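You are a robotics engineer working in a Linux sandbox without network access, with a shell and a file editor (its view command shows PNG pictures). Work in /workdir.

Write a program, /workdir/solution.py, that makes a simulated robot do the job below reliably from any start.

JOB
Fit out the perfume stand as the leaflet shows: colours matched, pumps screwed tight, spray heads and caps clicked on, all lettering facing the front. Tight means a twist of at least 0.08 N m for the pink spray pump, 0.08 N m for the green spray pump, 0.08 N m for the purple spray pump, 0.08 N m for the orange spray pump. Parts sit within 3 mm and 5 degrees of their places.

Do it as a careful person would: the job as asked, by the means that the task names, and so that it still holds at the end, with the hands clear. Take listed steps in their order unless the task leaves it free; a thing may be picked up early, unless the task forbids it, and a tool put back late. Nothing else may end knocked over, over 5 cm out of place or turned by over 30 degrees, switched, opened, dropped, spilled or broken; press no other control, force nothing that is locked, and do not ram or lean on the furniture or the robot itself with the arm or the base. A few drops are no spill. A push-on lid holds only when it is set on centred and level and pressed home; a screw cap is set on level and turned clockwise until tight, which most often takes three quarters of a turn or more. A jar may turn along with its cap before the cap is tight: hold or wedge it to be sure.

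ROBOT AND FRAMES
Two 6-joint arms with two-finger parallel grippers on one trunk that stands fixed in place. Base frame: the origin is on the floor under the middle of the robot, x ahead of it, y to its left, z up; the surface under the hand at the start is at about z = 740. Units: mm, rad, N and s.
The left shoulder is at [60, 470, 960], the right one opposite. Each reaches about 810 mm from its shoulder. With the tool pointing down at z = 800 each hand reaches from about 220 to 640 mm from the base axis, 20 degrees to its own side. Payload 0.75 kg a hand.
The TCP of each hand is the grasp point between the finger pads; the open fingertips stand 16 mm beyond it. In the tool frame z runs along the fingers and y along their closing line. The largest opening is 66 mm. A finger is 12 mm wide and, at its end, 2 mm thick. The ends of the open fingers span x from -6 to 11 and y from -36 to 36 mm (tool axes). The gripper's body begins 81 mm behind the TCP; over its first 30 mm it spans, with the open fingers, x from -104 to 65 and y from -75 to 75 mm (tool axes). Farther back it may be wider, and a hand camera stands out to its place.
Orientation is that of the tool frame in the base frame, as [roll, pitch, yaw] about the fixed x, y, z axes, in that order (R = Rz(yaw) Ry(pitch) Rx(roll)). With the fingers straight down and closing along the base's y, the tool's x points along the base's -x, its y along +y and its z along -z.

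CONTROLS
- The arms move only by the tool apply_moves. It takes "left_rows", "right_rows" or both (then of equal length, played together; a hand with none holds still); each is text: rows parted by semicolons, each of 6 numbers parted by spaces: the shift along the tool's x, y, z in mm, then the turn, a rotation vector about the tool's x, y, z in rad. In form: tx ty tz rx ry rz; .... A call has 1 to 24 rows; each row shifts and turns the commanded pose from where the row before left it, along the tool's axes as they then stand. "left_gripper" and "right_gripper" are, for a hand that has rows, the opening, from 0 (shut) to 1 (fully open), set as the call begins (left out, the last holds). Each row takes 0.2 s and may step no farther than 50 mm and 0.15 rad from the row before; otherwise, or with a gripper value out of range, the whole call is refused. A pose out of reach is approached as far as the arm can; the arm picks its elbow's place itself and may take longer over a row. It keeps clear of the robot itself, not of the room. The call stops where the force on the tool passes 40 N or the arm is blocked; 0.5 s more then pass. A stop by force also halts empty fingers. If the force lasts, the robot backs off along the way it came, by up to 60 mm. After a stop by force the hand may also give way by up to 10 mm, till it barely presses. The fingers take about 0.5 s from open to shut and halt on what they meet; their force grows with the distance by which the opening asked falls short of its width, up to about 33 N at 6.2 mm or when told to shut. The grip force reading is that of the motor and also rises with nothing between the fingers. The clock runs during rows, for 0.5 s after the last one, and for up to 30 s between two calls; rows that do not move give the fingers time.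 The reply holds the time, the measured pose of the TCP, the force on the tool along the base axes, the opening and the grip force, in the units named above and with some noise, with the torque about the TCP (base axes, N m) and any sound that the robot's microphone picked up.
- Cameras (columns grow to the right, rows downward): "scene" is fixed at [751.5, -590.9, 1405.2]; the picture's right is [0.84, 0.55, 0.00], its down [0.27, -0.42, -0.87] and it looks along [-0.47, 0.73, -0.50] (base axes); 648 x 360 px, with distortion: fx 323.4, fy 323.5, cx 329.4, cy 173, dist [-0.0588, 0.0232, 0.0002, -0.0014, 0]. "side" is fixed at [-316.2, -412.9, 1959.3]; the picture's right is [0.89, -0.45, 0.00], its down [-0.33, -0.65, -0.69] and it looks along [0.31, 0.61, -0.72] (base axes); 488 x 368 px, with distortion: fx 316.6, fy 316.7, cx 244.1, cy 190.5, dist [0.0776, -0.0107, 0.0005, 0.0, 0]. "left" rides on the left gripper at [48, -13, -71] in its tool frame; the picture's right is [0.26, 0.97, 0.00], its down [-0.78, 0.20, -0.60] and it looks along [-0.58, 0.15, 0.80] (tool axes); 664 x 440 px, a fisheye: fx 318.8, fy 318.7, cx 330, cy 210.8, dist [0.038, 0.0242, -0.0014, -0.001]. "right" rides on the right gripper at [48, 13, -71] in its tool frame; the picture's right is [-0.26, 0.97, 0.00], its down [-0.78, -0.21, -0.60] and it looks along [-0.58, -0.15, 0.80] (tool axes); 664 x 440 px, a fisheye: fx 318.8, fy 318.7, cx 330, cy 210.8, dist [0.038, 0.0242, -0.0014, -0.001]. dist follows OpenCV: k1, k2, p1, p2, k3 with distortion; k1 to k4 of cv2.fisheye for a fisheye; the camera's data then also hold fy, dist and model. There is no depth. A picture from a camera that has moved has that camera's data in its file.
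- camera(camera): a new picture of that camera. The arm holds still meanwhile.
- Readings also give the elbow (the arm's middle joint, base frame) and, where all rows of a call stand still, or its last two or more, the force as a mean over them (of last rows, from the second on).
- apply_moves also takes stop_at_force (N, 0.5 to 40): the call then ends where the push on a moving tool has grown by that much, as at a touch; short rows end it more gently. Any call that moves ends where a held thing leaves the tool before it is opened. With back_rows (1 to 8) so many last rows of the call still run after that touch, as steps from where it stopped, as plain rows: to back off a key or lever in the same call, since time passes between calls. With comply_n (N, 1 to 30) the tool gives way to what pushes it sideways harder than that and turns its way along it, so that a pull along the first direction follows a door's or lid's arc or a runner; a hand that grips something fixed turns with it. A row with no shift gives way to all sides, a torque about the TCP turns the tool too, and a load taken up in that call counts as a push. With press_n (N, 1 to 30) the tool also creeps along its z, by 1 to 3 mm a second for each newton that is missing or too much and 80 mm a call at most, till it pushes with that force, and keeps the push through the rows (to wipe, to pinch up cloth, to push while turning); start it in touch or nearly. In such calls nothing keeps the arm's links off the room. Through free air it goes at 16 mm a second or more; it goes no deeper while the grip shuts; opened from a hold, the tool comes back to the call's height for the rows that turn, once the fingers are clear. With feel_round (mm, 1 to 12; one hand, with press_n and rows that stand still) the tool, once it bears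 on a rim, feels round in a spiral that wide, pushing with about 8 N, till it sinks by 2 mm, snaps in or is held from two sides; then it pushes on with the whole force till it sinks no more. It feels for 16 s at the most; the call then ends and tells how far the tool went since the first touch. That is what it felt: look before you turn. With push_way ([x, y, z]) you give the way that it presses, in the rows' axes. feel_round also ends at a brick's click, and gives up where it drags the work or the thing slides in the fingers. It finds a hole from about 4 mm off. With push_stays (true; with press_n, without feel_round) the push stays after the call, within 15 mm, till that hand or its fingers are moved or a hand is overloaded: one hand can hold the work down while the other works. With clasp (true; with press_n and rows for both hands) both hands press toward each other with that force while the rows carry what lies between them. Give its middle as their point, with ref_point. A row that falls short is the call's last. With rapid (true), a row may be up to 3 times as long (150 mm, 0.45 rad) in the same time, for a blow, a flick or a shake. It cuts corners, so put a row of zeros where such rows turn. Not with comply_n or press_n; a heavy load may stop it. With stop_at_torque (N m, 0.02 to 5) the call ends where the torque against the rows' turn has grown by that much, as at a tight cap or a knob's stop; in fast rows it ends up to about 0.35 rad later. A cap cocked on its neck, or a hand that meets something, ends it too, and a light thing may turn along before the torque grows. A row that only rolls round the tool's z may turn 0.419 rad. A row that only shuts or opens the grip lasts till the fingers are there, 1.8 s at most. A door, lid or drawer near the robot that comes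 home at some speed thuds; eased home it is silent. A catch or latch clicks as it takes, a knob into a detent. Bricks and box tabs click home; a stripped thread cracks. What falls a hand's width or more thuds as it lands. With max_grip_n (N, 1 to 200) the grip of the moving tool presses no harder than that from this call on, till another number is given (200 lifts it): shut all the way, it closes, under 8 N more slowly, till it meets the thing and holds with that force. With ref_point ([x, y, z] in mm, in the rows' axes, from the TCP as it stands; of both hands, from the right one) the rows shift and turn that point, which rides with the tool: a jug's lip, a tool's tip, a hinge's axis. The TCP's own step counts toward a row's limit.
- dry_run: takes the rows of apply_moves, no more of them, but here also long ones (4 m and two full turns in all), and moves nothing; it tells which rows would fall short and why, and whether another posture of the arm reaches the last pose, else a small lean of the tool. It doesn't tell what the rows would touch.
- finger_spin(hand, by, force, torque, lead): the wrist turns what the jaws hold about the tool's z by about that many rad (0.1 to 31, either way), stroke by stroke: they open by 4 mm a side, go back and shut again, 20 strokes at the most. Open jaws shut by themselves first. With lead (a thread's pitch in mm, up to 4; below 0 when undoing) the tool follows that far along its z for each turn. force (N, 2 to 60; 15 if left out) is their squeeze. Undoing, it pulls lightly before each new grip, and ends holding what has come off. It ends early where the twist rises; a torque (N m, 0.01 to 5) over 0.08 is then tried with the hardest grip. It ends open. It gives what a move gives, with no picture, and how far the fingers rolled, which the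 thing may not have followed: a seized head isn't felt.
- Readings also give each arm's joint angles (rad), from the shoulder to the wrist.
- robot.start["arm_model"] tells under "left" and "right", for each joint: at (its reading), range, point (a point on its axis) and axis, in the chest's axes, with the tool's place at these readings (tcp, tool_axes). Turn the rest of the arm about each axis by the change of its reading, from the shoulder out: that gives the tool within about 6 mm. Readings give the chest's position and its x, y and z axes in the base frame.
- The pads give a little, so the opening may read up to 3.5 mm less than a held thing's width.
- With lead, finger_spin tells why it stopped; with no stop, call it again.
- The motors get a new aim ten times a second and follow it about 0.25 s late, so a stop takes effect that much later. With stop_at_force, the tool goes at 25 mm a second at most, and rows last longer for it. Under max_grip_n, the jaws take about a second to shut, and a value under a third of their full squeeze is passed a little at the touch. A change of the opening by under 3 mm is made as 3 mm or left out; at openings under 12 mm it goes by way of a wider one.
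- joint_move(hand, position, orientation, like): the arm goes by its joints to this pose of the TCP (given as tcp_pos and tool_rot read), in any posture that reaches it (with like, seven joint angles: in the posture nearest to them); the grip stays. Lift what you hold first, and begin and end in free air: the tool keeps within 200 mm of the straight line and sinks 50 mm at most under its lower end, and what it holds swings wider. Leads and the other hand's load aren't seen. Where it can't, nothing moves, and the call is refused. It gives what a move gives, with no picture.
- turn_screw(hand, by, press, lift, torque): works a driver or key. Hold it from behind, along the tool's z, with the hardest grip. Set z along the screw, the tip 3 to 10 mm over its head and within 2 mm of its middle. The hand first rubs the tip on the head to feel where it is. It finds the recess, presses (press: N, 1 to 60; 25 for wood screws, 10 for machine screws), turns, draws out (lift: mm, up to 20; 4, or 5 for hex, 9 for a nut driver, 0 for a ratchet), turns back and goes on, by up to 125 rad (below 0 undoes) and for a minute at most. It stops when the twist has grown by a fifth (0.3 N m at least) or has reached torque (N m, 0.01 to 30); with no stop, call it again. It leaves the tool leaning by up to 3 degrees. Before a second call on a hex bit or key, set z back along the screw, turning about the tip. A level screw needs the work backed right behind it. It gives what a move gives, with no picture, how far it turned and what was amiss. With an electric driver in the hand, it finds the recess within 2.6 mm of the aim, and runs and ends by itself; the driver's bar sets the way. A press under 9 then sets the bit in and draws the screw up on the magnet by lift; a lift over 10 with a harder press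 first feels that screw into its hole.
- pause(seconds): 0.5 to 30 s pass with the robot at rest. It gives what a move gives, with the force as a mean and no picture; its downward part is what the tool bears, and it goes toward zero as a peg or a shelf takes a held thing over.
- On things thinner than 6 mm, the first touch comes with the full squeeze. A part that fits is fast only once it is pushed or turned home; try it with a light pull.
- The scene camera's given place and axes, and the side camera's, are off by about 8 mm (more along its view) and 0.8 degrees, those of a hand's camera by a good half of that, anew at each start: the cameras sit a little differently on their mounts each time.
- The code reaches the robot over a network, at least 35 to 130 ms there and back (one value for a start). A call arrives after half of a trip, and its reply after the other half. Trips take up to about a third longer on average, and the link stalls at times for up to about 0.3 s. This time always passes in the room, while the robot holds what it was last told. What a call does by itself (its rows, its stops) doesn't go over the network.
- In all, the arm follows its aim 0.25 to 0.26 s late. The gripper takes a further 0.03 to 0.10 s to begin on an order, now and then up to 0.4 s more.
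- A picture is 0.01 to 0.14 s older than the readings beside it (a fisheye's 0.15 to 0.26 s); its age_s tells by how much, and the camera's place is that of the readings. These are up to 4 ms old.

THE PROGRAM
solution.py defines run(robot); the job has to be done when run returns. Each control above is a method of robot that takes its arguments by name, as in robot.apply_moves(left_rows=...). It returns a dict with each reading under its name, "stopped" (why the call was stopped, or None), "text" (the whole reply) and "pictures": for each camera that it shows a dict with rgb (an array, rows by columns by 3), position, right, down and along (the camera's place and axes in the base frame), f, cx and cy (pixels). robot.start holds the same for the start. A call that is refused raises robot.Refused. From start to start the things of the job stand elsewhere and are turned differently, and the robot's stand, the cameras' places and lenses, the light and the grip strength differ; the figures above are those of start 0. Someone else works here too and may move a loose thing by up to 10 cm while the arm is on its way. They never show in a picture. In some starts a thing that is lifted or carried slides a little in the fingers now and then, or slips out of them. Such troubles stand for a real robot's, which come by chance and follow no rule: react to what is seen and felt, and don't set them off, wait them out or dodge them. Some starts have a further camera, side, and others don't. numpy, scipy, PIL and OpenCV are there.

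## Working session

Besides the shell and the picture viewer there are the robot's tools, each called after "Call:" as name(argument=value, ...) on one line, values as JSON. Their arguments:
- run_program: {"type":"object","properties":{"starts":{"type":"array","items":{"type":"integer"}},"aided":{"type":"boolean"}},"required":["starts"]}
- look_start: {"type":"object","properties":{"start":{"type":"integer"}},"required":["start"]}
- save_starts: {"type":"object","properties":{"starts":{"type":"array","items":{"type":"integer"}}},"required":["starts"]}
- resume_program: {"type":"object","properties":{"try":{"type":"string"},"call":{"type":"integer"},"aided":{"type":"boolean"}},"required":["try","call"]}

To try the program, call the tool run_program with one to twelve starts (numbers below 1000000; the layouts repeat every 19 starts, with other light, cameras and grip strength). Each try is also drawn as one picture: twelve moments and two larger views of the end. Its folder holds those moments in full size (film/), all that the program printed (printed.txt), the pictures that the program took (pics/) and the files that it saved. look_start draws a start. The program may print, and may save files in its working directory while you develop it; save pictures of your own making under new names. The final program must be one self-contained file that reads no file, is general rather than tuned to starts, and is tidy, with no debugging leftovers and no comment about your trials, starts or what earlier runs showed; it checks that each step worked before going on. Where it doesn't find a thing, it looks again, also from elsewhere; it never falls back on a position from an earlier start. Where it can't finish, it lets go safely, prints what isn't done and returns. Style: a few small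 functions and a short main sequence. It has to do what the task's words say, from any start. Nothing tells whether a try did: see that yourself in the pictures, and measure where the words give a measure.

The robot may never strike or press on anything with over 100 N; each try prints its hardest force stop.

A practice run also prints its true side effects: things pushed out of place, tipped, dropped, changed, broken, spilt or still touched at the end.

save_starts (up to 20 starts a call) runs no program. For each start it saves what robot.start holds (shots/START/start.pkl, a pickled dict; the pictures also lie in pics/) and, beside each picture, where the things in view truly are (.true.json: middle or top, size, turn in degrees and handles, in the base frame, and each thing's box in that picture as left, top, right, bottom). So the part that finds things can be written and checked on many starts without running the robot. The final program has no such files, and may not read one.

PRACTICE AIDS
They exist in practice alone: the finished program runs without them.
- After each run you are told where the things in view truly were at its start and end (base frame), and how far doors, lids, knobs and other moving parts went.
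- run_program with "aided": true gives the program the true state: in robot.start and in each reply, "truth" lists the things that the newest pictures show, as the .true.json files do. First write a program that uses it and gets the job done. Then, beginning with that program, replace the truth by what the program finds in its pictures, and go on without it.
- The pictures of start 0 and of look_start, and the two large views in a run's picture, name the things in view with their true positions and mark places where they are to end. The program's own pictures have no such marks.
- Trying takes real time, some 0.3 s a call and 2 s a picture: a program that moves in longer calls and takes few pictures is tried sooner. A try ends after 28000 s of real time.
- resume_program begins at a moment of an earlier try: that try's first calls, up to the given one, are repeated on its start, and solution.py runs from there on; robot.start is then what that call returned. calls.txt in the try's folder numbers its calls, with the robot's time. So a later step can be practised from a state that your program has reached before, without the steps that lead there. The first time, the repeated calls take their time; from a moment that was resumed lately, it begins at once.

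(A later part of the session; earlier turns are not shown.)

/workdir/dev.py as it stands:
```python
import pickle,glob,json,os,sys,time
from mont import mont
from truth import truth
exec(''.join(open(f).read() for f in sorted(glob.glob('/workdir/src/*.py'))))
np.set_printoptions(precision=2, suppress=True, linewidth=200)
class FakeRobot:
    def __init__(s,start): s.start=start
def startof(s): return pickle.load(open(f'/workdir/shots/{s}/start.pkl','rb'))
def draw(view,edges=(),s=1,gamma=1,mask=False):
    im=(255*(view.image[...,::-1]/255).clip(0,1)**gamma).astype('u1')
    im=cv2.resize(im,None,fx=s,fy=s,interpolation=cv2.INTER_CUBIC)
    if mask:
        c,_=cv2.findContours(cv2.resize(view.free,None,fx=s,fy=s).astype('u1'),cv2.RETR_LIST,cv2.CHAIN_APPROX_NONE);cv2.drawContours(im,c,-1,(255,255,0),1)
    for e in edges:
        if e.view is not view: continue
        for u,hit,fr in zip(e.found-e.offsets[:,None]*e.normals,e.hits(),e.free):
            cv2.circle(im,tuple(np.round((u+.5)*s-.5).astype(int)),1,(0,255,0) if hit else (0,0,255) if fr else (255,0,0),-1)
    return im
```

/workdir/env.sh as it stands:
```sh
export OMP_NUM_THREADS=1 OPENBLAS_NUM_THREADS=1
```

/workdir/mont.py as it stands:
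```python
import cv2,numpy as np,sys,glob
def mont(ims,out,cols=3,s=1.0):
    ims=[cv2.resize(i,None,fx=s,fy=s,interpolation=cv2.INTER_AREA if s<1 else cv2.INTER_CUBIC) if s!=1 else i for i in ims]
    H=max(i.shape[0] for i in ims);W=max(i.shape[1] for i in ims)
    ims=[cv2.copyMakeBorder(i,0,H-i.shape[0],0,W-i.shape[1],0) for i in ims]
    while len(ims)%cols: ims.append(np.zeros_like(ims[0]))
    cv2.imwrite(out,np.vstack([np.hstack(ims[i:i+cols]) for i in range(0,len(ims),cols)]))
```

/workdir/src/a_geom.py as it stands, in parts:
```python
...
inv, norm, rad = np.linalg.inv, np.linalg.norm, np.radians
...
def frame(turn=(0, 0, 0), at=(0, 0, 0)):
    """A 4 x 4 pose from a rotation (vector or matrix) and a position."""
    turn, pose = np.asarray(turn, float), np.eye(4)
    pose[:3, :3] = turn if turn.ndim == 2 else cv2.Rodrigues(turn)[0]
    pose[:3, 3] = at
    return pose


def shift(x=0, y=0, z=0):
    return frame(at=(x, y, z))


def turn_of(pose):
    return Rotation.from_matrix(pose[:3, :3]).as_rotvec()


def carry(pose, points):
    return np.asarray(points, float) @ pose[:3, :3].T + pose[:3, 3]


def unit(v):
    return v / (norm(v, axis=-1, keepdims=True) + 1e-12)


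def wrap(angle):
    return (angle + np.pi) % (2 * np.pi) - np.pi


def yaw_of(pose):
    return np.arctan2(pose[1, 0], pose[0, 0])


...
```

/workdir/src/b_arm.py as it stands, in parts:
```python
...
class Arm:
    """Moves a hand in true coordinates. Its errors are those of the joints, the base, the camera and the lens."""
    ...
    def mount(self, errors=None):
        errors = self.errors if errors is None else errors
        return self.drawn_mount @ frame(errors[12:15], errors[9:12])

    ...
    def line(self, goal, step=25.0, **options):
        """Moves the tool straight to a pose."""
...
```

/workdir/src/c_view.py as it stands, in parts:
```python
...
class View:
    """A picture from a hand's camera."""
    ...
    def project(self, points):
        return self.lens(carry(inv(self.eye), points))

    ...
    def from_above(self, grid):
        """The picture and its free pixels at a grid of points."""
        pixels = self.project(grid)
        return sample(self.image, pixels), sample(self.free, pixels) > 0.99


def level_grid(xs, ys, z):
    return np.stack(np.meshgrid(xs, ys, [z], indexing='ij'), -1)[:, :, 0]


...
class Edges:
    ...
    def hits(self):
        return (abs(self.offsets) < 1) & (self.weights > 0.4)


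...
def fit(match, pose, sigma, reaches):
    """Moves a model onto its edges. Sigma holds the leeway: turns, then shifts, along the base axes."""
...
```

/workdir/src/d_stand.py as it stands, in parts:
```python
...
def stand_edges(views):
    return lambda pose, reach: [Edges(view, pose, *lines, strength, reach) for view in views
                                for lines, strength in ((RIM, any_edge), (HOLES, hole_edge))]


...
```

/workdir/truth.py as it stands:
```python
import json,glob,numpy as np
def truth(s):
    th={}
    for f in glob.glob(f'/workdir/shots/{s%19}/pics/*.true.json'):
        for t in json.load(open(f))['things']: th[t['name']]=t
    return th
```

Call:
run_program(starts=[2,9,10,11,15,18], aided=true)

```text
start 2: the program ran to its end; ended at 197 s after 99 calls; force stops 0; side effects: none; picture: runs/009_start2/film.png
truly, at the start (base frame, mm): tester stand middle [498.0, 53.0, 755.0], turned 85.0 degrees; pink perfume bottle middle [642.0, 319.0, 775.0], turned -38.0 degrees; green perfume bottle middle [379.0, 408.0, 756.0], turned 121.0 degrees; purple perfume bottle middle [544.0, 229.0, 783.0], turned -68.0 degrees; orange perfume bottle middle [447.0, 219.0, 783.0], turned -4.0 degrees; name plate middle [361.0, 269.0, 760.0], turned -89.0 degrees; pink spray pump middle [540.0, -187.0, 791.0], turned -90.0 degrees; pink spray head middle [400.0, -277.0, 755.0], turned -90.0 degrees; pink perfume cap middle [465.0, -232.0, 767.0], turned -90.0 degrees; green spray pump middle [540.0, -277.0, 791.0], turned -90.0 degrees; green spray head middle [400.0, -142.0, 755.0], turned -90.0 degrees; green perfume cap middle [465.0, -187.0, 767.0], turned -90.0 degrees; purple spray pump middle [540.0, -142.0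, 791.0], turned -90.0 degrees; purple spray head middle [400.0, -232.0, 755.0], turned -90.0 degrees; purple perfume cap middle [481.0, -294.0, 761.0], turned 149.0 degrees; orange spray pump middle [540.0, -232.0, 791.0], turned -90.0 degrees
truly, at the end (base frame, mm): tester stand middle [498.0, 53.0, 755.0], turned 85.0 degrees; pink perfume bottle middle [642.0, 319.0, 775.0], turned -38.0 degrees; green perfume bottle middle [379.0, 408.0, 756.0], turned 121.0 degrees; purple perfume bottle middle [544.0, 229.0, 783.0], turned -68.0 degrees; orange perfume bottle middle [447.0, 219.0, 783.0], turned -4.0 degrees; name plate middle [361.0, 269.0, 760.0], turned -89.0 degrees; pink spray pump middle [540.0, -187.0, 791.0], turned -90.0 degrees; pink spray head middle [400.0, -277.0, 755.0], turned -90.0 degrees; pink perfume cap middle [465.0, -232.0, 767.0], turned -90.0 degrees; green spray pump middle [540.0, -277.0, 791.0], turned -90.0 degrees; green spray head middle [400.0, -142.0, 755.0], turned -90.0 degrees; green perfume cap middle [465.0, -187.0, 767.0], turned -90.0 degrees; purple spray pump middle [540.0, -142.0, 791.0], turned -90.0 degrees; purple spray head middle [400.0, -232.0, 755.0], turned -90.0 degrees; purple perfume cap middle [481.0, -294.0, 761.0], turned 149.0 degrees; orange spray pump middle [540.0, -232.0, 791.0], turned -90.0 degrees
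[495.97  51.18 770.  ] 84.82167842855065

start 9: the program ran to its end; ended at 207 s after 104 calls; force stops 0; side effects: none; picture: runs/009_start9/film.png
truly, at the start (base frame, mm): tester stand middle [475.0, 56.0, 755.0], turned -98.0 degrees; pink perfume bottle middle [639.0, 304.0, 775.0], turned 159.0 degrees; green perfume bottle middle [422.0, 346.0, 783.0], turned 11.0 degrees; purple perfume bottle middle [602.0, 219.0, 756.0], turned 49.0 degrees; orange perfume bottle middle [429.0, 279.0, 783.0], turned -107.0 degrees; name plate middle [366.0, 326.0, 760.0], turned -100.0 degrees; pink spray pump middle [483.0, -172.0, 761.0], turned -142.0 degrees; pink spray head middle [394.0, -261.0, 755.0], turned -160.0 degrees; pink perfume cap middle [444.0, -214.0, 767.0], turned -92.0 degrees; green spray pump middle [518.0, -261.0, 791.0], turned -92.0 degrees; green spray head middle [382.0, -122.0, 755.0], turned -92.0 degrees; green perfume cap middle [446.0, -169.0, 767.0], turned -92.0 degrees; purple spray pump middle [522.0, -126.0, 791.0], turned -92.0 degrees; purple spray head middle [379.0, -212.0, 755.0], turned -92.0 degrees; purple perfume cap middle [443.0, -259.0, 767.0], turned -92.0 degrees; orange spray pump middle [519.0, -216.0, 791.0], turned -92.0 degrees
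truly, at the end (base frame, mm): tester stand middle [475.0, 56.0, 755.0], turned -98.0 degrees; pink perfume bottle middle [639.0, 304.0, 775.0], turned 159.0 degrees; green perfume bottle middle [422.0, 346.0, 783.0], turned 11.0 degrees; purple perfume bottle middle [602.0, 219.0, 756.0], turned 49.0 degrees; orange perfume bottle middle [429.0, 279.0, 783.0], turned -107.0 degrees; name plate middle [366.0, 326.0, 760.0], turned -100.0 degrees; pink spray pump middle [483.0, -172.0, 761.0], turned -142.0 degrees; pink spray head middle [394.0, -261.0, 755.0], turned -160.0 degrees; pink perfume cap middle [444.0, -214.0, 767.0], turned -92.0 degrees; green spray pump middle [518.0, -261.0, 791.0], turned -92.0 degrees; green spray head middle [382.0, -122.0, 755.0], turned -92.0 degrees; green perfume cap middle [446.0, -169.0, 767.0], turned -92.0 degrees; purple spray pump middle [522.0, -126.0, 791.0], turned -92.0 degrees; purple spray head middle [379.0, -212.0, 755.0], turned -92.0 degrees; purple perfume cap middle [443.0, -259.0, 767.0], turned -92.0 degrees; orange spray pump middle [519.0, -216.0, 791.0], turned -92.0 degrees
[472.41  58.75 770.  ] -97.92968640555516

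start 10: the program ran to its end; ended at 212 s after 103 calls; force stops 0; side effects: none; picture: runs/009_start10/film.png
truly, at the start (base frame, mm): tester stand middle [316.0, 55.0, 755.0], turned -140.0 degrees; pink perfume bottle middle [401.0, 330.0, 783.0], turned 121.0 degrees; green perfume bottle middle [291.0, 401.0, 756.0], turned 167.0 degrees; purple perfume bottle middle [445.0, 247.0, 756.0], turned -89.0 degrees; orange perfume bottle middle [242.0, 300.0, 783.0], turned 79.0 degrees; name plate middle [209.0, 286.0, 760.0], turned -92.0 degrees; pink spray pump middle [390.0, -187.0, 791.0], turned -90.0 degrees; pink spray head middle [250.0, -277.0, 755.0], turned -90.0 degrees; pink perfume cap middle [315.0, -232.0, 767.0], turned -90.0 degrees; green spray pump middle [390.0, -277.0, 791.0], turned -90.0 degrees; green spray head middle [250.0, -142.0, 755.0], turned -90.0 degrees; green perfume cap middle [315.0, -187.0, 767.0], turned -90.0 degrees; purple spray pump middle [356.0, -111.0, 753.0], turned 156.0 degrees; purple spray head middle [250.0, -232.0, 755.0], turned -90.0 degrees; purple perfume cap middle [315.0, -277.0, 767.0], turned -90.0 degrees; orange spray pump middle [390.0, -232.0, 791.0], turned -90.0 degrees
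truly, at the end (base frame, mm): tester stand middle [316.0, 55.0, 755.0], turned -140.0 degrees; pink perfume bottle middle [401.0, 330.0, 783.0], turned 121.0 degrees; green perfume bottle middle [291.0, 401.0, 756.0], turned 167.0 degrees; purple perfume bottle middle [445.0, 247.0, 756.0], turned -89.0 degrees; orange perfume bottle middle [242.0, 300.0, 783.0], turned 79.0 degrees; name plate middle [209.0, 286.0, 760.0], turned -92.0 degrees; pink spray pump middle [390.0, -187.0, 791.0], turned -90.0 degrees; pink spray head middle [250.0, -277.0, 755.0], turned -90.0 degrees; pink perfume cap middle [315.0, -232.0, 767.0], turned -90.0 degrees; green spray pump middle [390.0, -277.0, 791.0], turned -90.0 degrees; green spray head middle [250.0, -142.0, 755.0], turned -90.0 degrees; green perfume cap middle [315.0, -187.0, 767.0], turned -90.0 degrees; purple spray pump middle [356.0, -111.0, 753.0], turned 156.0 degrees; purple spray head middle [250.0, -232.0, 755.0], turned -90.0 degrees; purple perfume cap middle [315.0, -277.0, 767.0], turned -90.0 degrees; orange spray pump middle [390.0, -232.0, 791.0], turned -90.0 degrees
[319.47  53.7  770.  ] -140.0265890506016

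start 11: the program ran to its end; ended at 209 s after 99 calls; force stops 0; side effects: none; picture: runs/009_start11/film.png
truly, at the start (base frame, mm): tester stand middle [452.0, 92.0, 755.0], turned 102.0 degrees; pink perfume bottle middle [643.0, 391.0, 775.0], turned 45.0 degrees; green perfume bottle middle [376.0, 419.0, 783.0], turned -176.0 degrees; purple perfume bottle middle [491.0, 254.0, 756.0], turned -153.0 degrees; orange perfume bottle middle [383.0, 301.0, 783.0], turned -142.0 degrees; name plate middle [313.0, 327.0, 760.0], turned -74.0 degrees; pink spray pump middle [474.0, -141.0, 791.0], turned -91.0 degrees; pink spray head middle [333.0, -229.0, 755.0], turned -91.0 degrees; pink perfume cap middle [398.0, -185.0, 767.0], turned -91.0 degrees; green spray pump middle [473.0, -231.0, 791.0], turned -91.0 degrees; green spray head middle [335.0, -94.0, 755.0], turned -91.0 degrees; green perfume cap middle [399.0, -140.0, 767.0], turned -91.0 degrees; purple spray pump middle [447.0, -92.0, 763.0], turned -113.0 degrees; purple spray head middle [333.0, -184.0, 755.0], turned -91.0 degrees; purple perfume cap middle [398.0, -230.0, 767.0], turned -91.0 degrees; orange spray pump middle [473.0, -186.0, 791.0], turned -91.0 degrees
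truly, at the end (base frame, mm): tester stand middle [452.0, 92.0, 755.0], turned 102.0 degrees; pink perfume bottle middle [643.0, 391.0, 775.0], turned 45.0 degrees; green perfume bottle middle [376.0, 419.0, 783.0], turned -176.0 degrees; purple perfume bottle middle [491.0, 254.0, 756.0], turned -153.0 degrees; orange perfume bottle middle [383.0, 301.0, 783.0], turned -142.0 degrees; name plate middle [313.0, 327.0, 760.0], turned -74.0 degrees; pink spray pump middle [474.0, -141.0, 791.0], turned -91.0 degrees; pink spray head middle [333.0, -229.0, 755.0], turned -91.0 degrees; pink perfume cap middle [398.0, -185.0, 767.0], turned -91.0 degrees; green spray pump middle [473.0, -231.0, 791.0], turned -91.0 degrees; green spray head middle [335.0, -94.0, 755.0], turned -91.0 degrees; green perfume cap middle [399.0, -140.0, 767.0], turned -91.0 degrees; purple spray pump middle [447.0, -92.0, 763.0], turned -113.0 degrees; purple spray head middle [333.0, -184.0, 755.0], turned -91.0 degrees; purple perfume cap middle [398.0, -230.0, 767.0], turned -91.0 degrees; orange spray pump middle [473.0, -186.0, 791.0], turned -91.0 degrees
[454.39  98.07 770.  ] 102.8793072649251

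start 15: the program ran to its end; ended at 198 s after 100 calls; force stops 0; side effects: none; picture: runs/009_start15/film.png
truly, at the start (base frame, mm): tester stand middle [512.0, 140.0, 755.0], turned -105.0 degrees; pink perfume bottle middle [572.0, 391.0, 783.0], turned 131.0 degrees; green perfume bottle middle [436.0, 464.0, 783.0], turned -70.0 degrees; purple perfume bottle middle [637.0, 383.0, 756.0], turned -100.0 degrees; orange perfume bottle middle [465.0, 342.0, 783.0], turned 143.0 degrees; name plate middle [395.0, 396.0, 760.0], turned -83.0 degrees; pink spray pump middle [540.0, -87.0, 791.0], turned -90.0 degrees; pink spray head middle [381.0, -197.0, 755.0], turned -116.0 degrees; pink perfume cap middle [465.0, -132.0, 767.0], turned -90.0 degrees; green spray pump middle [540.0, -177.0, 791.0], turned -90.0 degrees; green spray head middle [400.0, -42.0, 755.0], turned -90.0 degrees; green perfume cap middle [465.0, -87.0, 767.0], turned -90.0 degrees; purple spray pump middle [540.0, -42.0, 791.0], turned -90.0 degrees; purple spray head middle [400.0, -132.0, 755.0], turned -90.0 degrees; purple perfume cap middle [465.0, -177.0, 767.0], turned -90.0 degrees; orange spray pump middle [540.0, -132.0, 791.0], turned -90.0 degrees
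truly, at the end (base frame, mm): tester stand middle [512.0, 140.0, 755.0], turned -105.0 degrees; pink perfume bottle middle [572.0, 391.0, 783.0], turned 131.0 degrees; green perfume bottle middle [436.0, 464.0, 783.0], turned -70.0 degrees; purple perfume bottle middle [637.0, 383.0, 756.0], turned -100.0 degrees; orange perfume bottle middle [465.0, 342.0, 783.0], turned 143.0 degrees; name plate middle [395.0, 396.0, 760.0], turned -83.0 degrees; pink spray pump middle [540.0, -87.0, 791.0], turned -90.0 degrees; pink spray head middle [381.0, -197.0, 755.0], turned -116.0 degrees; pink perfume cap middle [465.0, -132.0, 767.0], turned -90.0 degrees; green spray pump middle [540.0, -177.0, 791.0], turned -90.0 degrees; green spray head middle [400.0, -42.0, 755.0], turned -90.0 degrees; green perfume cap middle [465.0, -87.0, 767.0], turned -90.0 degrees; purple spray pump middle [540.0, -42.0, 791.0], turned -90.0 degrees; purple spray head middle [400.0, -132.0, 755.0], turned -90.0 degrees; purple perfume cap middle [465.0, -177.0, 767.0], turned -90.0 degrees; orange spray pump middle [540.0, -132.0, 791.0], turned -90.0 degrees
[510.97 144.49 770.  ] -104.26830206970162

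start 18: the program crashed; ended at 18 s after 10 calls; force stops 0; side effects: none; picture: runs/009_start18/film.png
truly, at the start (base frame, mm): tester stand middle [344.0, -81.0, 755.0], turned 159.0 degrees; pink perfume bottle middle [472.0, 82.0, 775.0], turned 165.0 degrees; green perfume bottle middle [327.0, 84.0, 756.0], turned 82.0 degrees; purple perfume bottle middle [510.0, 283.0, 756.0], turned -69.0 degrees; orange perfume bottle middle [336.0, 240.0, 783.0], turned 128.0 degrees; name plate middle [263.0, 215.0, 760.0], turned -95.0 degrees; pink spray pump middle [432.0, -278.0, 791.0], turned -89.0 degrees; pink spray head middle [294.0, -371.0, 755.0], turned -89.0 degrees; pink perfume cap middle [358.0, -325.0, 767.0], turned -89.0 degrees; green spray pump middle [434.0, -368.0, 791.0], turned -89.0 degrees; green spray head middle [283.0, -228.0, 755.0], turned -137.0 degrees; green perfume cap middle [357.0, -280.0, 767.0], turned -89.0 degrees; purple spray pump middle [432.0, -233.0, 791.0], turned -89.0 degrees; purple spray head middle [293.0, -326.0, 755.0], turned -89.0 degrees; purple perfume cap middle [359.0, -370.0, 767.0], turned -89.0 degrees; orange spray pump middle [433.0, -323.0, 791.0], turned -89.0 degrees
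truly, at the end (base frame, mm): tester stand middle [344.0, -81.0, 755.0], turned 159.0 degrees; pink perfume bottle middle [472.0, 82.0, 775.0], turned 165.0 degrees; green perfume bottle middle [327.0, 84.0, 756.0], turned 82.0 degrees; purple perfume bottle middle [510.0, 283.0, 756.0], turned -69.0 degrees; orange perfume bottle middle [336.0, 240.0, 783.0], turned 128.0 degrees; name plate middle [263.0, 215.0, 760.0], turned -95.0 degrees; pink spray pump middle [432.0, -278.0, 791.0], turned -89.0 degrees; pink spray head middle [294.0, -371.0, 755.0], turned -89.0 degrees; pink perfume cap middle [358.0, -325.0, 767.0], turned -89.0 degrees; green spray pump middle [434.0, -368.0, 791.0], turned -89.0 degrees; green spray head middle [283.0, -228.0, 755.0], turned -137.0 degrees; green perfume cap middle [357.0, -280.0, 767.0], turned -89.0 degrees; purple spray pump middle [432.0, -233.0, 791.0], turned -89.0 degrees; purple spray head middle [293.0, -326.0, 755.0], turned -89.0 degrees; purple perfume cap middle [359.0, -370.0, 767.0], turned -89.0 degrees; orange spray pump middle [433.0, -323.0, 791.0], turned -89.0 degrees
Traceback (most recent call last):
  File "solution.py", line 510, in run
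    stand, views = survey(arms)
                   ~~~~~~^^^^^^
  File "solution.py", line 485, in survey
    stand = max(found, key=lambda f: f[1][1].hits().sum())[0]
            ~~~^^^^^^^^^^^^^^^^^^^^^^^^^^^^^^^^^^^^^^^^^^^
ValueError: max() iterable argument is empty
```

```bash
cd /workdir; . env.sh; cat >> dev.py <<'E'
def load(run,errors=True):
    D=pickle.load(open(glob.glob(f'/workdir/runs/{run}/dev.pkl')[0],'rb'))
    arms={h:Arm(FakeRobot(D['start']),h) for h in ('left','right')};views=[]
    if errors and 'errors' in D:
        for a,e in zip(arms.values(),D['errors']): a.errors=e
    for i,v in enumerate(D['views']):
        a=arms[v['side']];a.joints,a.opening=v['joints'],v['opening']
        w=View(a,{**v['picture'],'rgb':cv2.imdecode(v['picture']['rgb'],1)});w.tag=v['tag'];w.index=i;w.truth=v['truth'];views.append(w)
    return D,arms,views
E
cat > t2.py <<'E'
from dev import *
for s in (2,9,10,11,15):
    D,arms,views=load(f'009_start{s}');S=D['stand']
    print('---',s)
    for a in arms.values():
        e=a.errors;print(a.side,np.degrees(e[:6]),e[6:9],a.mount()[:3,3],np.degrees(e[12:15]),e[15]*100)
        E=[]
        for v in views:
            if v.arm is not a: continue
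            P,ed,sd=fit(stand_edges([v]),S,[1e-5,1e-5,.02,3,3,1e-3],(4,3,2,2))
            P6,ed6,sd=fit(stand_edges([v]),S,[.01,.01,.02,3,3,3],(4,3,2,2))
            if ed[1].hits().sum()>100: E.append(np.r_[(P[:3,3]-S[:3,3])[:2],np.degrees(wrap(yaw_of(P)-yaw_of(S))),P6[:3,3]-S[:3,3],np.degrees(turn_of(P6@inv(S))),ed[1].hits().sum()])
        E=np.array(E);print('   n',len(E),'rms',np.sqrt((E**2).mean(0)))
        if s==11: print(E)
E
timeout 500 python t2.py
```

```text
--- 2
left [-0.74 -0.42  0.33  1.62 -0.07 -2.07] [-0.01 -0.79 -1.33] [ 43.28 -12.3  -73.01] [-0.08  0.18 -0.27] -0.27625577432483434
   n 12 rms [  0.14   0.17   0.11   0.27   0.23   0.29   0.18   0.17   0.15 131.36]
right [ 0.6  -0.03  0.51 -2.43  0.1   1.54] [0.01 0.79 1.31] [ 52.33  16.66 -72.25] [ 0.01  0.2  -0.32] -0.23172704384605752
   n 10 rms [  0.29   0.22   0.2    0.35   0.24   0.31   0.35   0.24   0.18 147.41]
--- 9
left [ 0.37 -0.1  -0.49  0.47  2.19 -3.13] [ 0.04  1.01 -4.69] [ 43.88 -11.04 -65.17] [-0.06 -0.27 -0.28] -0.7503131435066595
   n 11 rms [  0.45   0.37   0.27   0.42   0.36   0.53   0.32   0.34   0.2  140.71]
right [ 0.26 -0.27  0.28  0.87 -0.8   2.41] [-0.04 -1.01  0.87] [ 46.71  14.79 -74.48] [-0.3   0.36 -0.1 ] -0.8733275633164962
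   n 10 rms [  0.16   0.12   0.09   0.17   0.23   0.32   0.13   0.14   0.11 147.27]
--- 10
left [-0.49 -0.38  0.42  1.09 -1.8   3.47] [-0.   -0.1  -1.19] [ 53.54 -13.77 -75.96] [-0.78  0.26  0.22] -0.24437422612737528
   n 12 rms [  1.01   0.48   0.35   0.55   0.33   0.66   0.21   0.32   0.13 139.54]
right [ 0.46 -0.26  0.18 -2.31 -0.62  0.94] [ 0.    0.1  -1.51] [ 50.44  15.95 -74.84] [ 0.33 -0.    0.14] -0.1367176858525153
   n 10 rms [  0.54   0.27   0.1    0.63   0.28   0.49   0.28   0.16   0.07 140.79]
--- 11
left [ 0.82 -0.21  0.03  0.05  1.17  2.22] [ 0.08  0.38 -1.11] [ 52.69 -12.19 -70.52] [0.12 0.13 0.03] -0.10919509407277006
   n 15 rms [  0.36   0.28   0.13   0.38   0.28   0.51   0.19   0.17   0.09 137.85]
[[ -0.06   0.03  -0.02   0.21  -0.37  -0.36  -0.18   0.07  -0.07 131.  ]
 [  0.02   0.29   0.18   0.46   0.49  -0.7   -0.12   0.08   0.13 155.  ]
 [  0.45  -0.14   0.03   0.09  -0.21   0.48  -0.12   0.08  -0.04 157.  ]
 [ -0.37  -0.15  -0.08  -0.28  -0.11  -0.35  -0.24   0.01  -0.14 133.  ]
 [ -0.2    0.23   0.05  -0.09   0.28  -0.37   0.03  -0.01   0.07 154.  ]
 [  0.13  -0.31  -0.02   0.08  -0.19  -0.19  -0.05  -0.21  -0.03 121.  ]
 [  0.07  -0.04   0.11   0.38   0.03  -0.33   0.     0.03   0.13 147.  ]
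 [  0.23   0.09   0.06   0.42  -0.04  -0.24  -0.24   0.1   -0.09 160.  ]
 [ -0.2   -0.18  -0.01  -0.1   -0.69  -0.73  -0.25  -0.28  -0.02 130.  ]
 [  0.49  -0.2   -0.01   0.36  -0.14  -0.48  -0.23   0.06   0.05 155.  ]
 [ -0.28   0.01  -0.11  -0.28  -0.08  -0.36  -0.13  -0.07  -0.11 124.  ]
 [  0.24   0.13   0.03   0.15   0.27   0.24  -0.22   0.07  -0.03 116.  ]
 [  0.04   0.29   0.01   0.1   -0.23  -0.68  -0.25  -0.48  -0.   154.  ]
 [ -1.     0.68   0.22   0.24   0.12  -1.    -0.24  -0.23  -0.02 109.  ]
 [  0.23   0.49   0.37   1.1   -0.01  -0.4   -0.2    0.01   0.17 103.  ]]
right [ 0.56 -0.07 -0.4   0.64 -2.08  1.91] [-0.08 -0.38 -1.83] [ 51.28  14.58 -77.52] [-0.45  0.46  0.92] -0.5396699187691865
   n 9 rms [  0.2    0.23   0.14   0.33   0.27   0.43   0.29   0.17   0.14 142.11]
[[ -0.1    0.15  -0.17  -0.36   0.1    0.31   0.32   0.08   0.09 110.  ]
 [  0.14   0.29   0.01   0.11   0.21   0.09   0.33  -0.16   0.13 157.  ]
 [  0.21  -0.5   -0.07   0.28  -0.24  -0.42   0.09  -0.07  -0.04 138.  ]
 [ -0.24   0.13  -0.01  -0.27   0.6   -0.51   0.17  -0.13   0.04 137.  ]
 [  0.17   0.03  -0.13   0.6    0.33  -0.56   0.17  -0.17  -0.04 170.  ]
 [  0.12   0.05   0.17   0.24   0.05  -0.17   0.11   0.02   0.24 145.  ]
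 [ -0.36   0.14   0.    -0.17   0.23  -0.42   0.42  -0.06   0.21 135.  ]
 [  0.17  -0.25   0.02   0.47   0.17  -0.73   0.44  -0.37   0.23 147.  ]
 [ -0.17  -0.14  -0.29  -0.     0.07  -0.23   0.27  -0.21  -0.03 132.  ]]
--- 15
left [-0.11  0.24  0.18  1.6   0.15 -0.04] [-0.04  1.14  2.87] [ 51.04  -5.83 -74.18] [-0.09  0.19  0.53] -0.39939262450911
   n 11 rms [  0.3    0.3    0.16   0.43   0.28   0.67   0.27   0.53   0.14 145.37]
right [-0.54 -0.11  0.17  2.88 -0.92 -0.97] [ 0.04 -1.14  2.08] [ 54.41  16.25 -65.8 ] [-0.03 -0.13 -0.03] -0.04941449064075412
   n 9 rms [  0.14   0.34   0.05   0.36   0.38   0.33   0.13   0.18   0.08 151.08]
```

```bash
cd /workdir; . env.sh; cat >> dev.py <<'E'
def crop(v,p,mm=55,size=300,im=None,s=1):
    u=v.project(np.array(p,float));r=mm*320/norm(np.array(p)-v.eye[:3,3])
    up=v.project(np.array(p,float)+Z)-u;a=np.arctan2(up[0],-up[1]);k=size/2/r/s;u=(u+.5)*s-.5
    R=k*np.array([[np.cos(a),np.sin(a)],[-np.sin(a),np.cos(a)]])
    return cv2.warpAffine(v.image[...,::-1].clip(0,255).astype('u1') if im is None else im,np.c_[R,size/2-R@u],(size,size),flags=cv2.INTER_CUBIC)
E
cat > t3.py <<'E'
from dev import *
o=[]
for s in (9,10,11):
    D,arms,views=load(f'009_start{s}');th=D['truth']
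    for v in views:
        if v.tag in th and (th[v.tag]['tilt']>20 or s==9 and v.tag.split()[0] in('purple','name','orange')):
            o.append(crop(v,th[v.tag]['centre'],{'head':20,'cap':35,'plate':75}.get(v.tag.split()[-1],55),320))
            if th[v.tag]['tilt']>20: print(s,th[v.tag])
mont(o,'v/a.png',6)
E
timeout 500 python t3.py | uniq
```

```text
9 {'name': 'purple perfume bottle', 'centre': [602.0, 219.0, 756.0], 'size': [32.0, 32.0, 70.0], 'yaw': 49.0, 'tilt': 90, 'foot_top_z': [740.0, 772.0]}
9 {'name': 'pink spray pump', 'centre': [483.0, -172.0, 761.0], 'size': [25.0, 25.0, 75.0], 'yaw': -142.0, 'tilt': 99, 'foot_top_z': [739.0, 783.0]}
10 {'name': 'green perfume bottle', 'centre': [291.0, 401.0, 756.0], 'size': [32.0, 32.0, 70.0], 'yaw': 167.0, 'tilt': 90, 'foot_top_z': [740.0, 772.0]}
10 {'name': 'purple perfume bottle', 'centre': [445.0, 247.0, 756.0], 'size': [32.0, 32.0, 70.0], 'yaw': -89.0, 'tilt': 90, 'foot_top_z': [740.0, 772.0]}
10 {'name': 'purple spray pump', 'centre': [356.0, -111.0, 753.0], 'size': [25.0, 25.0, 75.0], 'yaw': 156.0, 'tilt': 99, 'foot_top_z': [732.0, 775.0]}
11 {'name': 'purple perfume bottle', 'centre': [491.0, 254.0, 756.0], 'size': [32.0, 32.0, 70.0], 'yaw': -153.0, 'tilt': 90, 'foot_top_z': [740.0, 772.0]}
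11 {'name': 'purple spray pump', 'centre': [447.0, -92.0, 763.0], 'size': [25.0, 25.0, 75.0], 'yaw': -113.0, 'tilt': 102, 'foot_top_z': [743.0, 783.0]}
```

View /workdir/v/a.png

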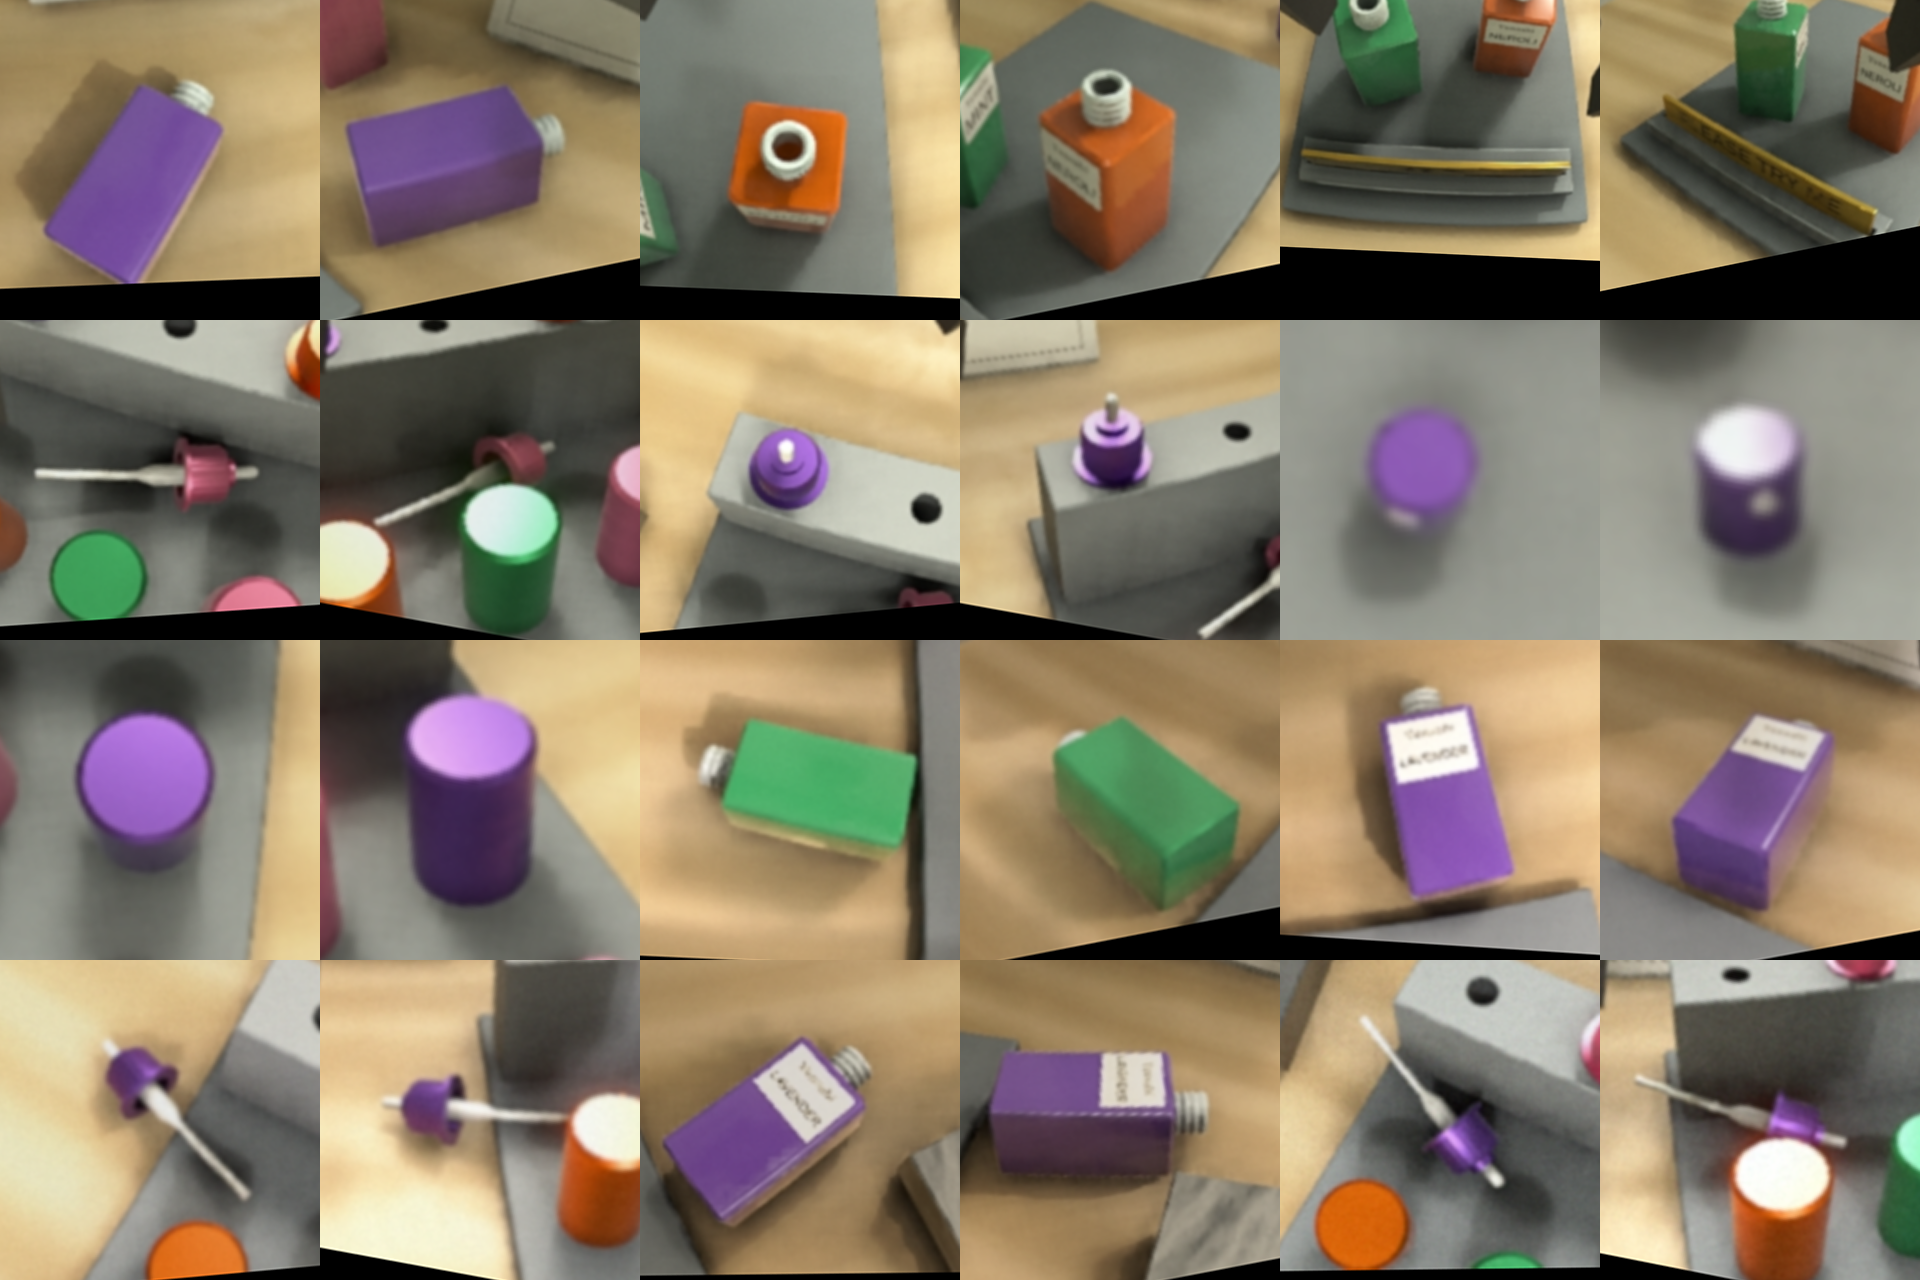

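```bash
cd /workdir; . env.sh
cat > src/e_parts.py <<'E'


# ---------------------------------------------------------------- the parts and how they look

COLOURS = ('pink', 'green', 'purple', 'orange')
RING = np.column_stack([f(np.arange(32) * np.pi / 16) for f in (np.cos, np.sin, np.zeros_like)])


def drum(radius, low, high, bevel=0.0):
    return np.vstack([r * RING + z * Z for r, z in ((radius - bevel, low), (radius, low + bevel),
                                                    (radius, high - bevel), (radius - bevel, high))])


def block(x, y, low, high, bevel=0.0):
    half, signs = np.array([x, y, (high - low) / 2]), np.array(list(itertools.product((-1, 1), repeat=3)))
    return np.vstack([signs * (half - bevel * (1 - axis)) for axis in np.eye(3)]) + (low + high) / 2 * Z


# Convex pieces of each kind of part, and whether they are painted. The front is towards -y.
PIECES = {
    'bottle': [(block(16, 16, 0, 60, 0.9), True), (drum(7.2, 60, 70, 0.8), False)],
    'pump': [(drum(12.5, 0, 1.5), True), (drum(10, 1.5, 17, 0.7), True), (drum(5, 17, 19), True),
             (drum(2, 19, 27), False), (drum(3.5, -12, 0), False), (drum(1.5, -48, -12), False)],
    'head': [(drum(6, 0, 14, 0.5), True)],
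    'cap': [(drum(13, 0, 39, 0.8), True)],
    'plate': [(block(60, 1.5, 0, 22), True)],
}


def outlines(view, pose, pieces, spacing=3.0):
    """Points and tangents on each piece's outline that no other piece hides, and the outlines in pixels."""
    eye = carry(inv(pose), view.eye[:3, 3])
    chains, polygons = [], []
    for corners, _ in pieces:
        ahead = unit(corners.mean(0) - eye)
        across = unit(np.cross(ahead, (0.6, 0.7, 0.1)))
        flat = (corners - eye) @ np.array([across, np.cross(ahead, across)]).T / ((corners - eye) @ ahead)[:, None]
        hull = cv2.convexHull((flat * 320).astype(np.float32), clockwise=True, returnPoints=False)[:, 0]
        loop = np.r_[hull, hull[0]]
        length = np.r_[0, np.cumsum(norm(np.diff(flat[loop], axis=0), axis=1))] * 320
        at = np.linspace(0, length[-1], int(length[-1] / spacing) + 6, endpoint=False)
        side = np.searchsorted(length, at, 'right') - 1
        edges = corners[loop[side + 1]] - corners[loop[side]]
        points = corners[loop[side]] + edges * ((at - length[side]) / np.diff(length)[side])[:, None]
        chains.append((points, unit(edges)))
        polygons.append(view.project(carry(pose, points)).astype(np.float32))
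    seen = []
    for i, (points, tangents) in enumerate(chains):
        keep = np.ones(len(points), bool)
        for j, (corners, painted) in enumerate(pieces):
            low, high = corners[:, 2].min(), corners[:, 2].max()
            behind = (eye[2] > high) if pieces[i][0][:, 2].mean() > high else (eye[2] < low)
            if j != i and not (behind and painted != pieces[i][1]):
                keep &= np.array([cv2.pointPolygonTest(polygons[j], tuple(map(float, p)), True) < -1.5 for p in polygons[i]])
        seen.append((points[keep], tangents[keep]))
    return seen, polygons
E
cat >> dev.py <<'E'
HEIGHT={'bottle':(0,70),'pump':(-48,27),'head':(0,14),'cap':(0,39),'plate':(0,22)}
def true_pose(t):
    k=t['name'].split()[-1];lo,hi=HEIGHT[k]
    return frame(rad(t['yaw'])*Z,t['centre'])@shift(z=-(lo+hi)/2)
E
cat > t4.py <<'E'
from dev import *
PX={c:[] for c in COLOURS+('wood','plate','grey')};o=[]
for s in (2,9,10,11,15):
    D,arms,views=load(f'009_start{s}');th=D['truth'];tr=th['tester stand'];G=D['stand']@inv(frame(rad(tr['yaw'])*Z,(*tr['centre'][:2],770)))
    wb={}
    for a in arms.values():
        g=[]
        for v in views:
            if v.arm is a and v.tag=='survey':
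                im,fr=v.from_above(carry(D['stand'],level_grid(np.arange(-115,115,3),np.r_[-38,-35,-22,-18,-14,-10,34,38],0)))
                if fr.sum()>300: g.append(np.median(im[fr]/im[fr].mean(1,keepdims=True),0))
        wb[a]=np.median(g,0);print(s,a.side,wb[a],np.std(g,0))
    for v in views:
        im=v.image/wb[v.arm]
        w,fr=v.from_above(carry(D['stand'],level_grid(np.arange(-60,60,6),np.r_[-75,-65,65,75],-30)));PX['wood'].append(w[fr]/wb[v.arm])
        if v.tag in th and th[v.tag]['tilt']<20:
            k=v.tag.split()[-1];P=G@true_pose(th[v.tag]);seen,polys=outlines(v,P,PIECES[k])
            m=np.zeros(im.shape[:2],'u1');cv2.fillPoly(m,[polys[1 if k=='pump' else 0].round().astype('i4')],1);m=cv2.erode(m,np.ones((7,7)))*(v.free>0)
            PX['plate' if k=='plate' else v.tag.split()[0]].append(im[m>0][::3])
out=np.zeros((900,1400,3),'u1')
for c,col in (('wood',(120,120,120)),('pink',(200,120,255)),('green',(0,200,0)),('purple',(255,60,120)),('orange',(0,120,255)),('plate',(0,255,255))):
    p=np.vstack(PX[c]).astype('f4');h=cv2.cvtColor(p[None]/255,cv2.COLOR_RGB2HSV)[0]
    for a,b in zip((h[:,0]+100)%360,h[:,1]): out[int(899-b*880),int(a*3.8)]=col
    print(c,np.percentile((h[:,0]+100)%360-100,[2,10,50,90,98]),np.percentile(h[:,1],[2,10,50,90,98]))
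for a in range(-100,260,20): cv2.putText(out,str(a),(int((a+100)*3.8),895),0,.5,(255,255,255));cv2.line(out,(int((a+100)*3.8),0),(int((a+100)*3.8),900),(60,60,60))
for b in np.arange(.1,1,.1): cv2.putText(out,'%.1f'%b,(1350,int(899-b*880)),0,.5,(255,255,255));cv2.line(out,(0,int(899-b*880)),(1400,int(899-b*880)),(60,60,60))
cv2.imwrite('v/a.png',out)
E
timeout 500 python t4.py
```

```text
2 left [1.01 1.02 0.97] [0. 0. 0.]
2 right [1.02 1.02 0.96] [0. 0. 0.]
9 left [1.02 1.04 0.95] [0. 0. 0.]
9 right [1.04 1.03 0.93] [0. 0. 0.]
10 left [1.05 1.01 0.94] [0. 0. 0.]
10 right [1.04 1.01 0.95] [0. 0. 0.]
11 left [1.05 1.02 0.93] [0.   0.   0.01]
11 right [1.03 1.02 0.95] [0.   0.   0.01]
15 left [1.04 1.01 0.94] [0. 0. 0.]
15 right [1.09 1.01 0.91] [0. 0. 0.]
wood [-15.51  33.68  36.29  51.89 238.86] [0.01 0.02 0.28 0.36 0.38]
pink [-85.9  -49.42 -21.09 170.32 237.37] [0.02 0.08 0.41 0.48 0.55]
green [ 36.   102.65 139.03 142.47 180.56] [0.03 0.07 0.47 0.62 0.64]
purple [-98.2  -95.92 -92.69  26.36 256.31] [0.04 0.14 0.51 0.59 0.62]
orange [ 10.56  16.97  22.01  47.14 214.42] [0.02 0.06 0.73 0.91 0.95]
plate [ 36.76  39.    41.24 200.91 235.09] [0.   0.02 0.62 0.76 0.79]
```

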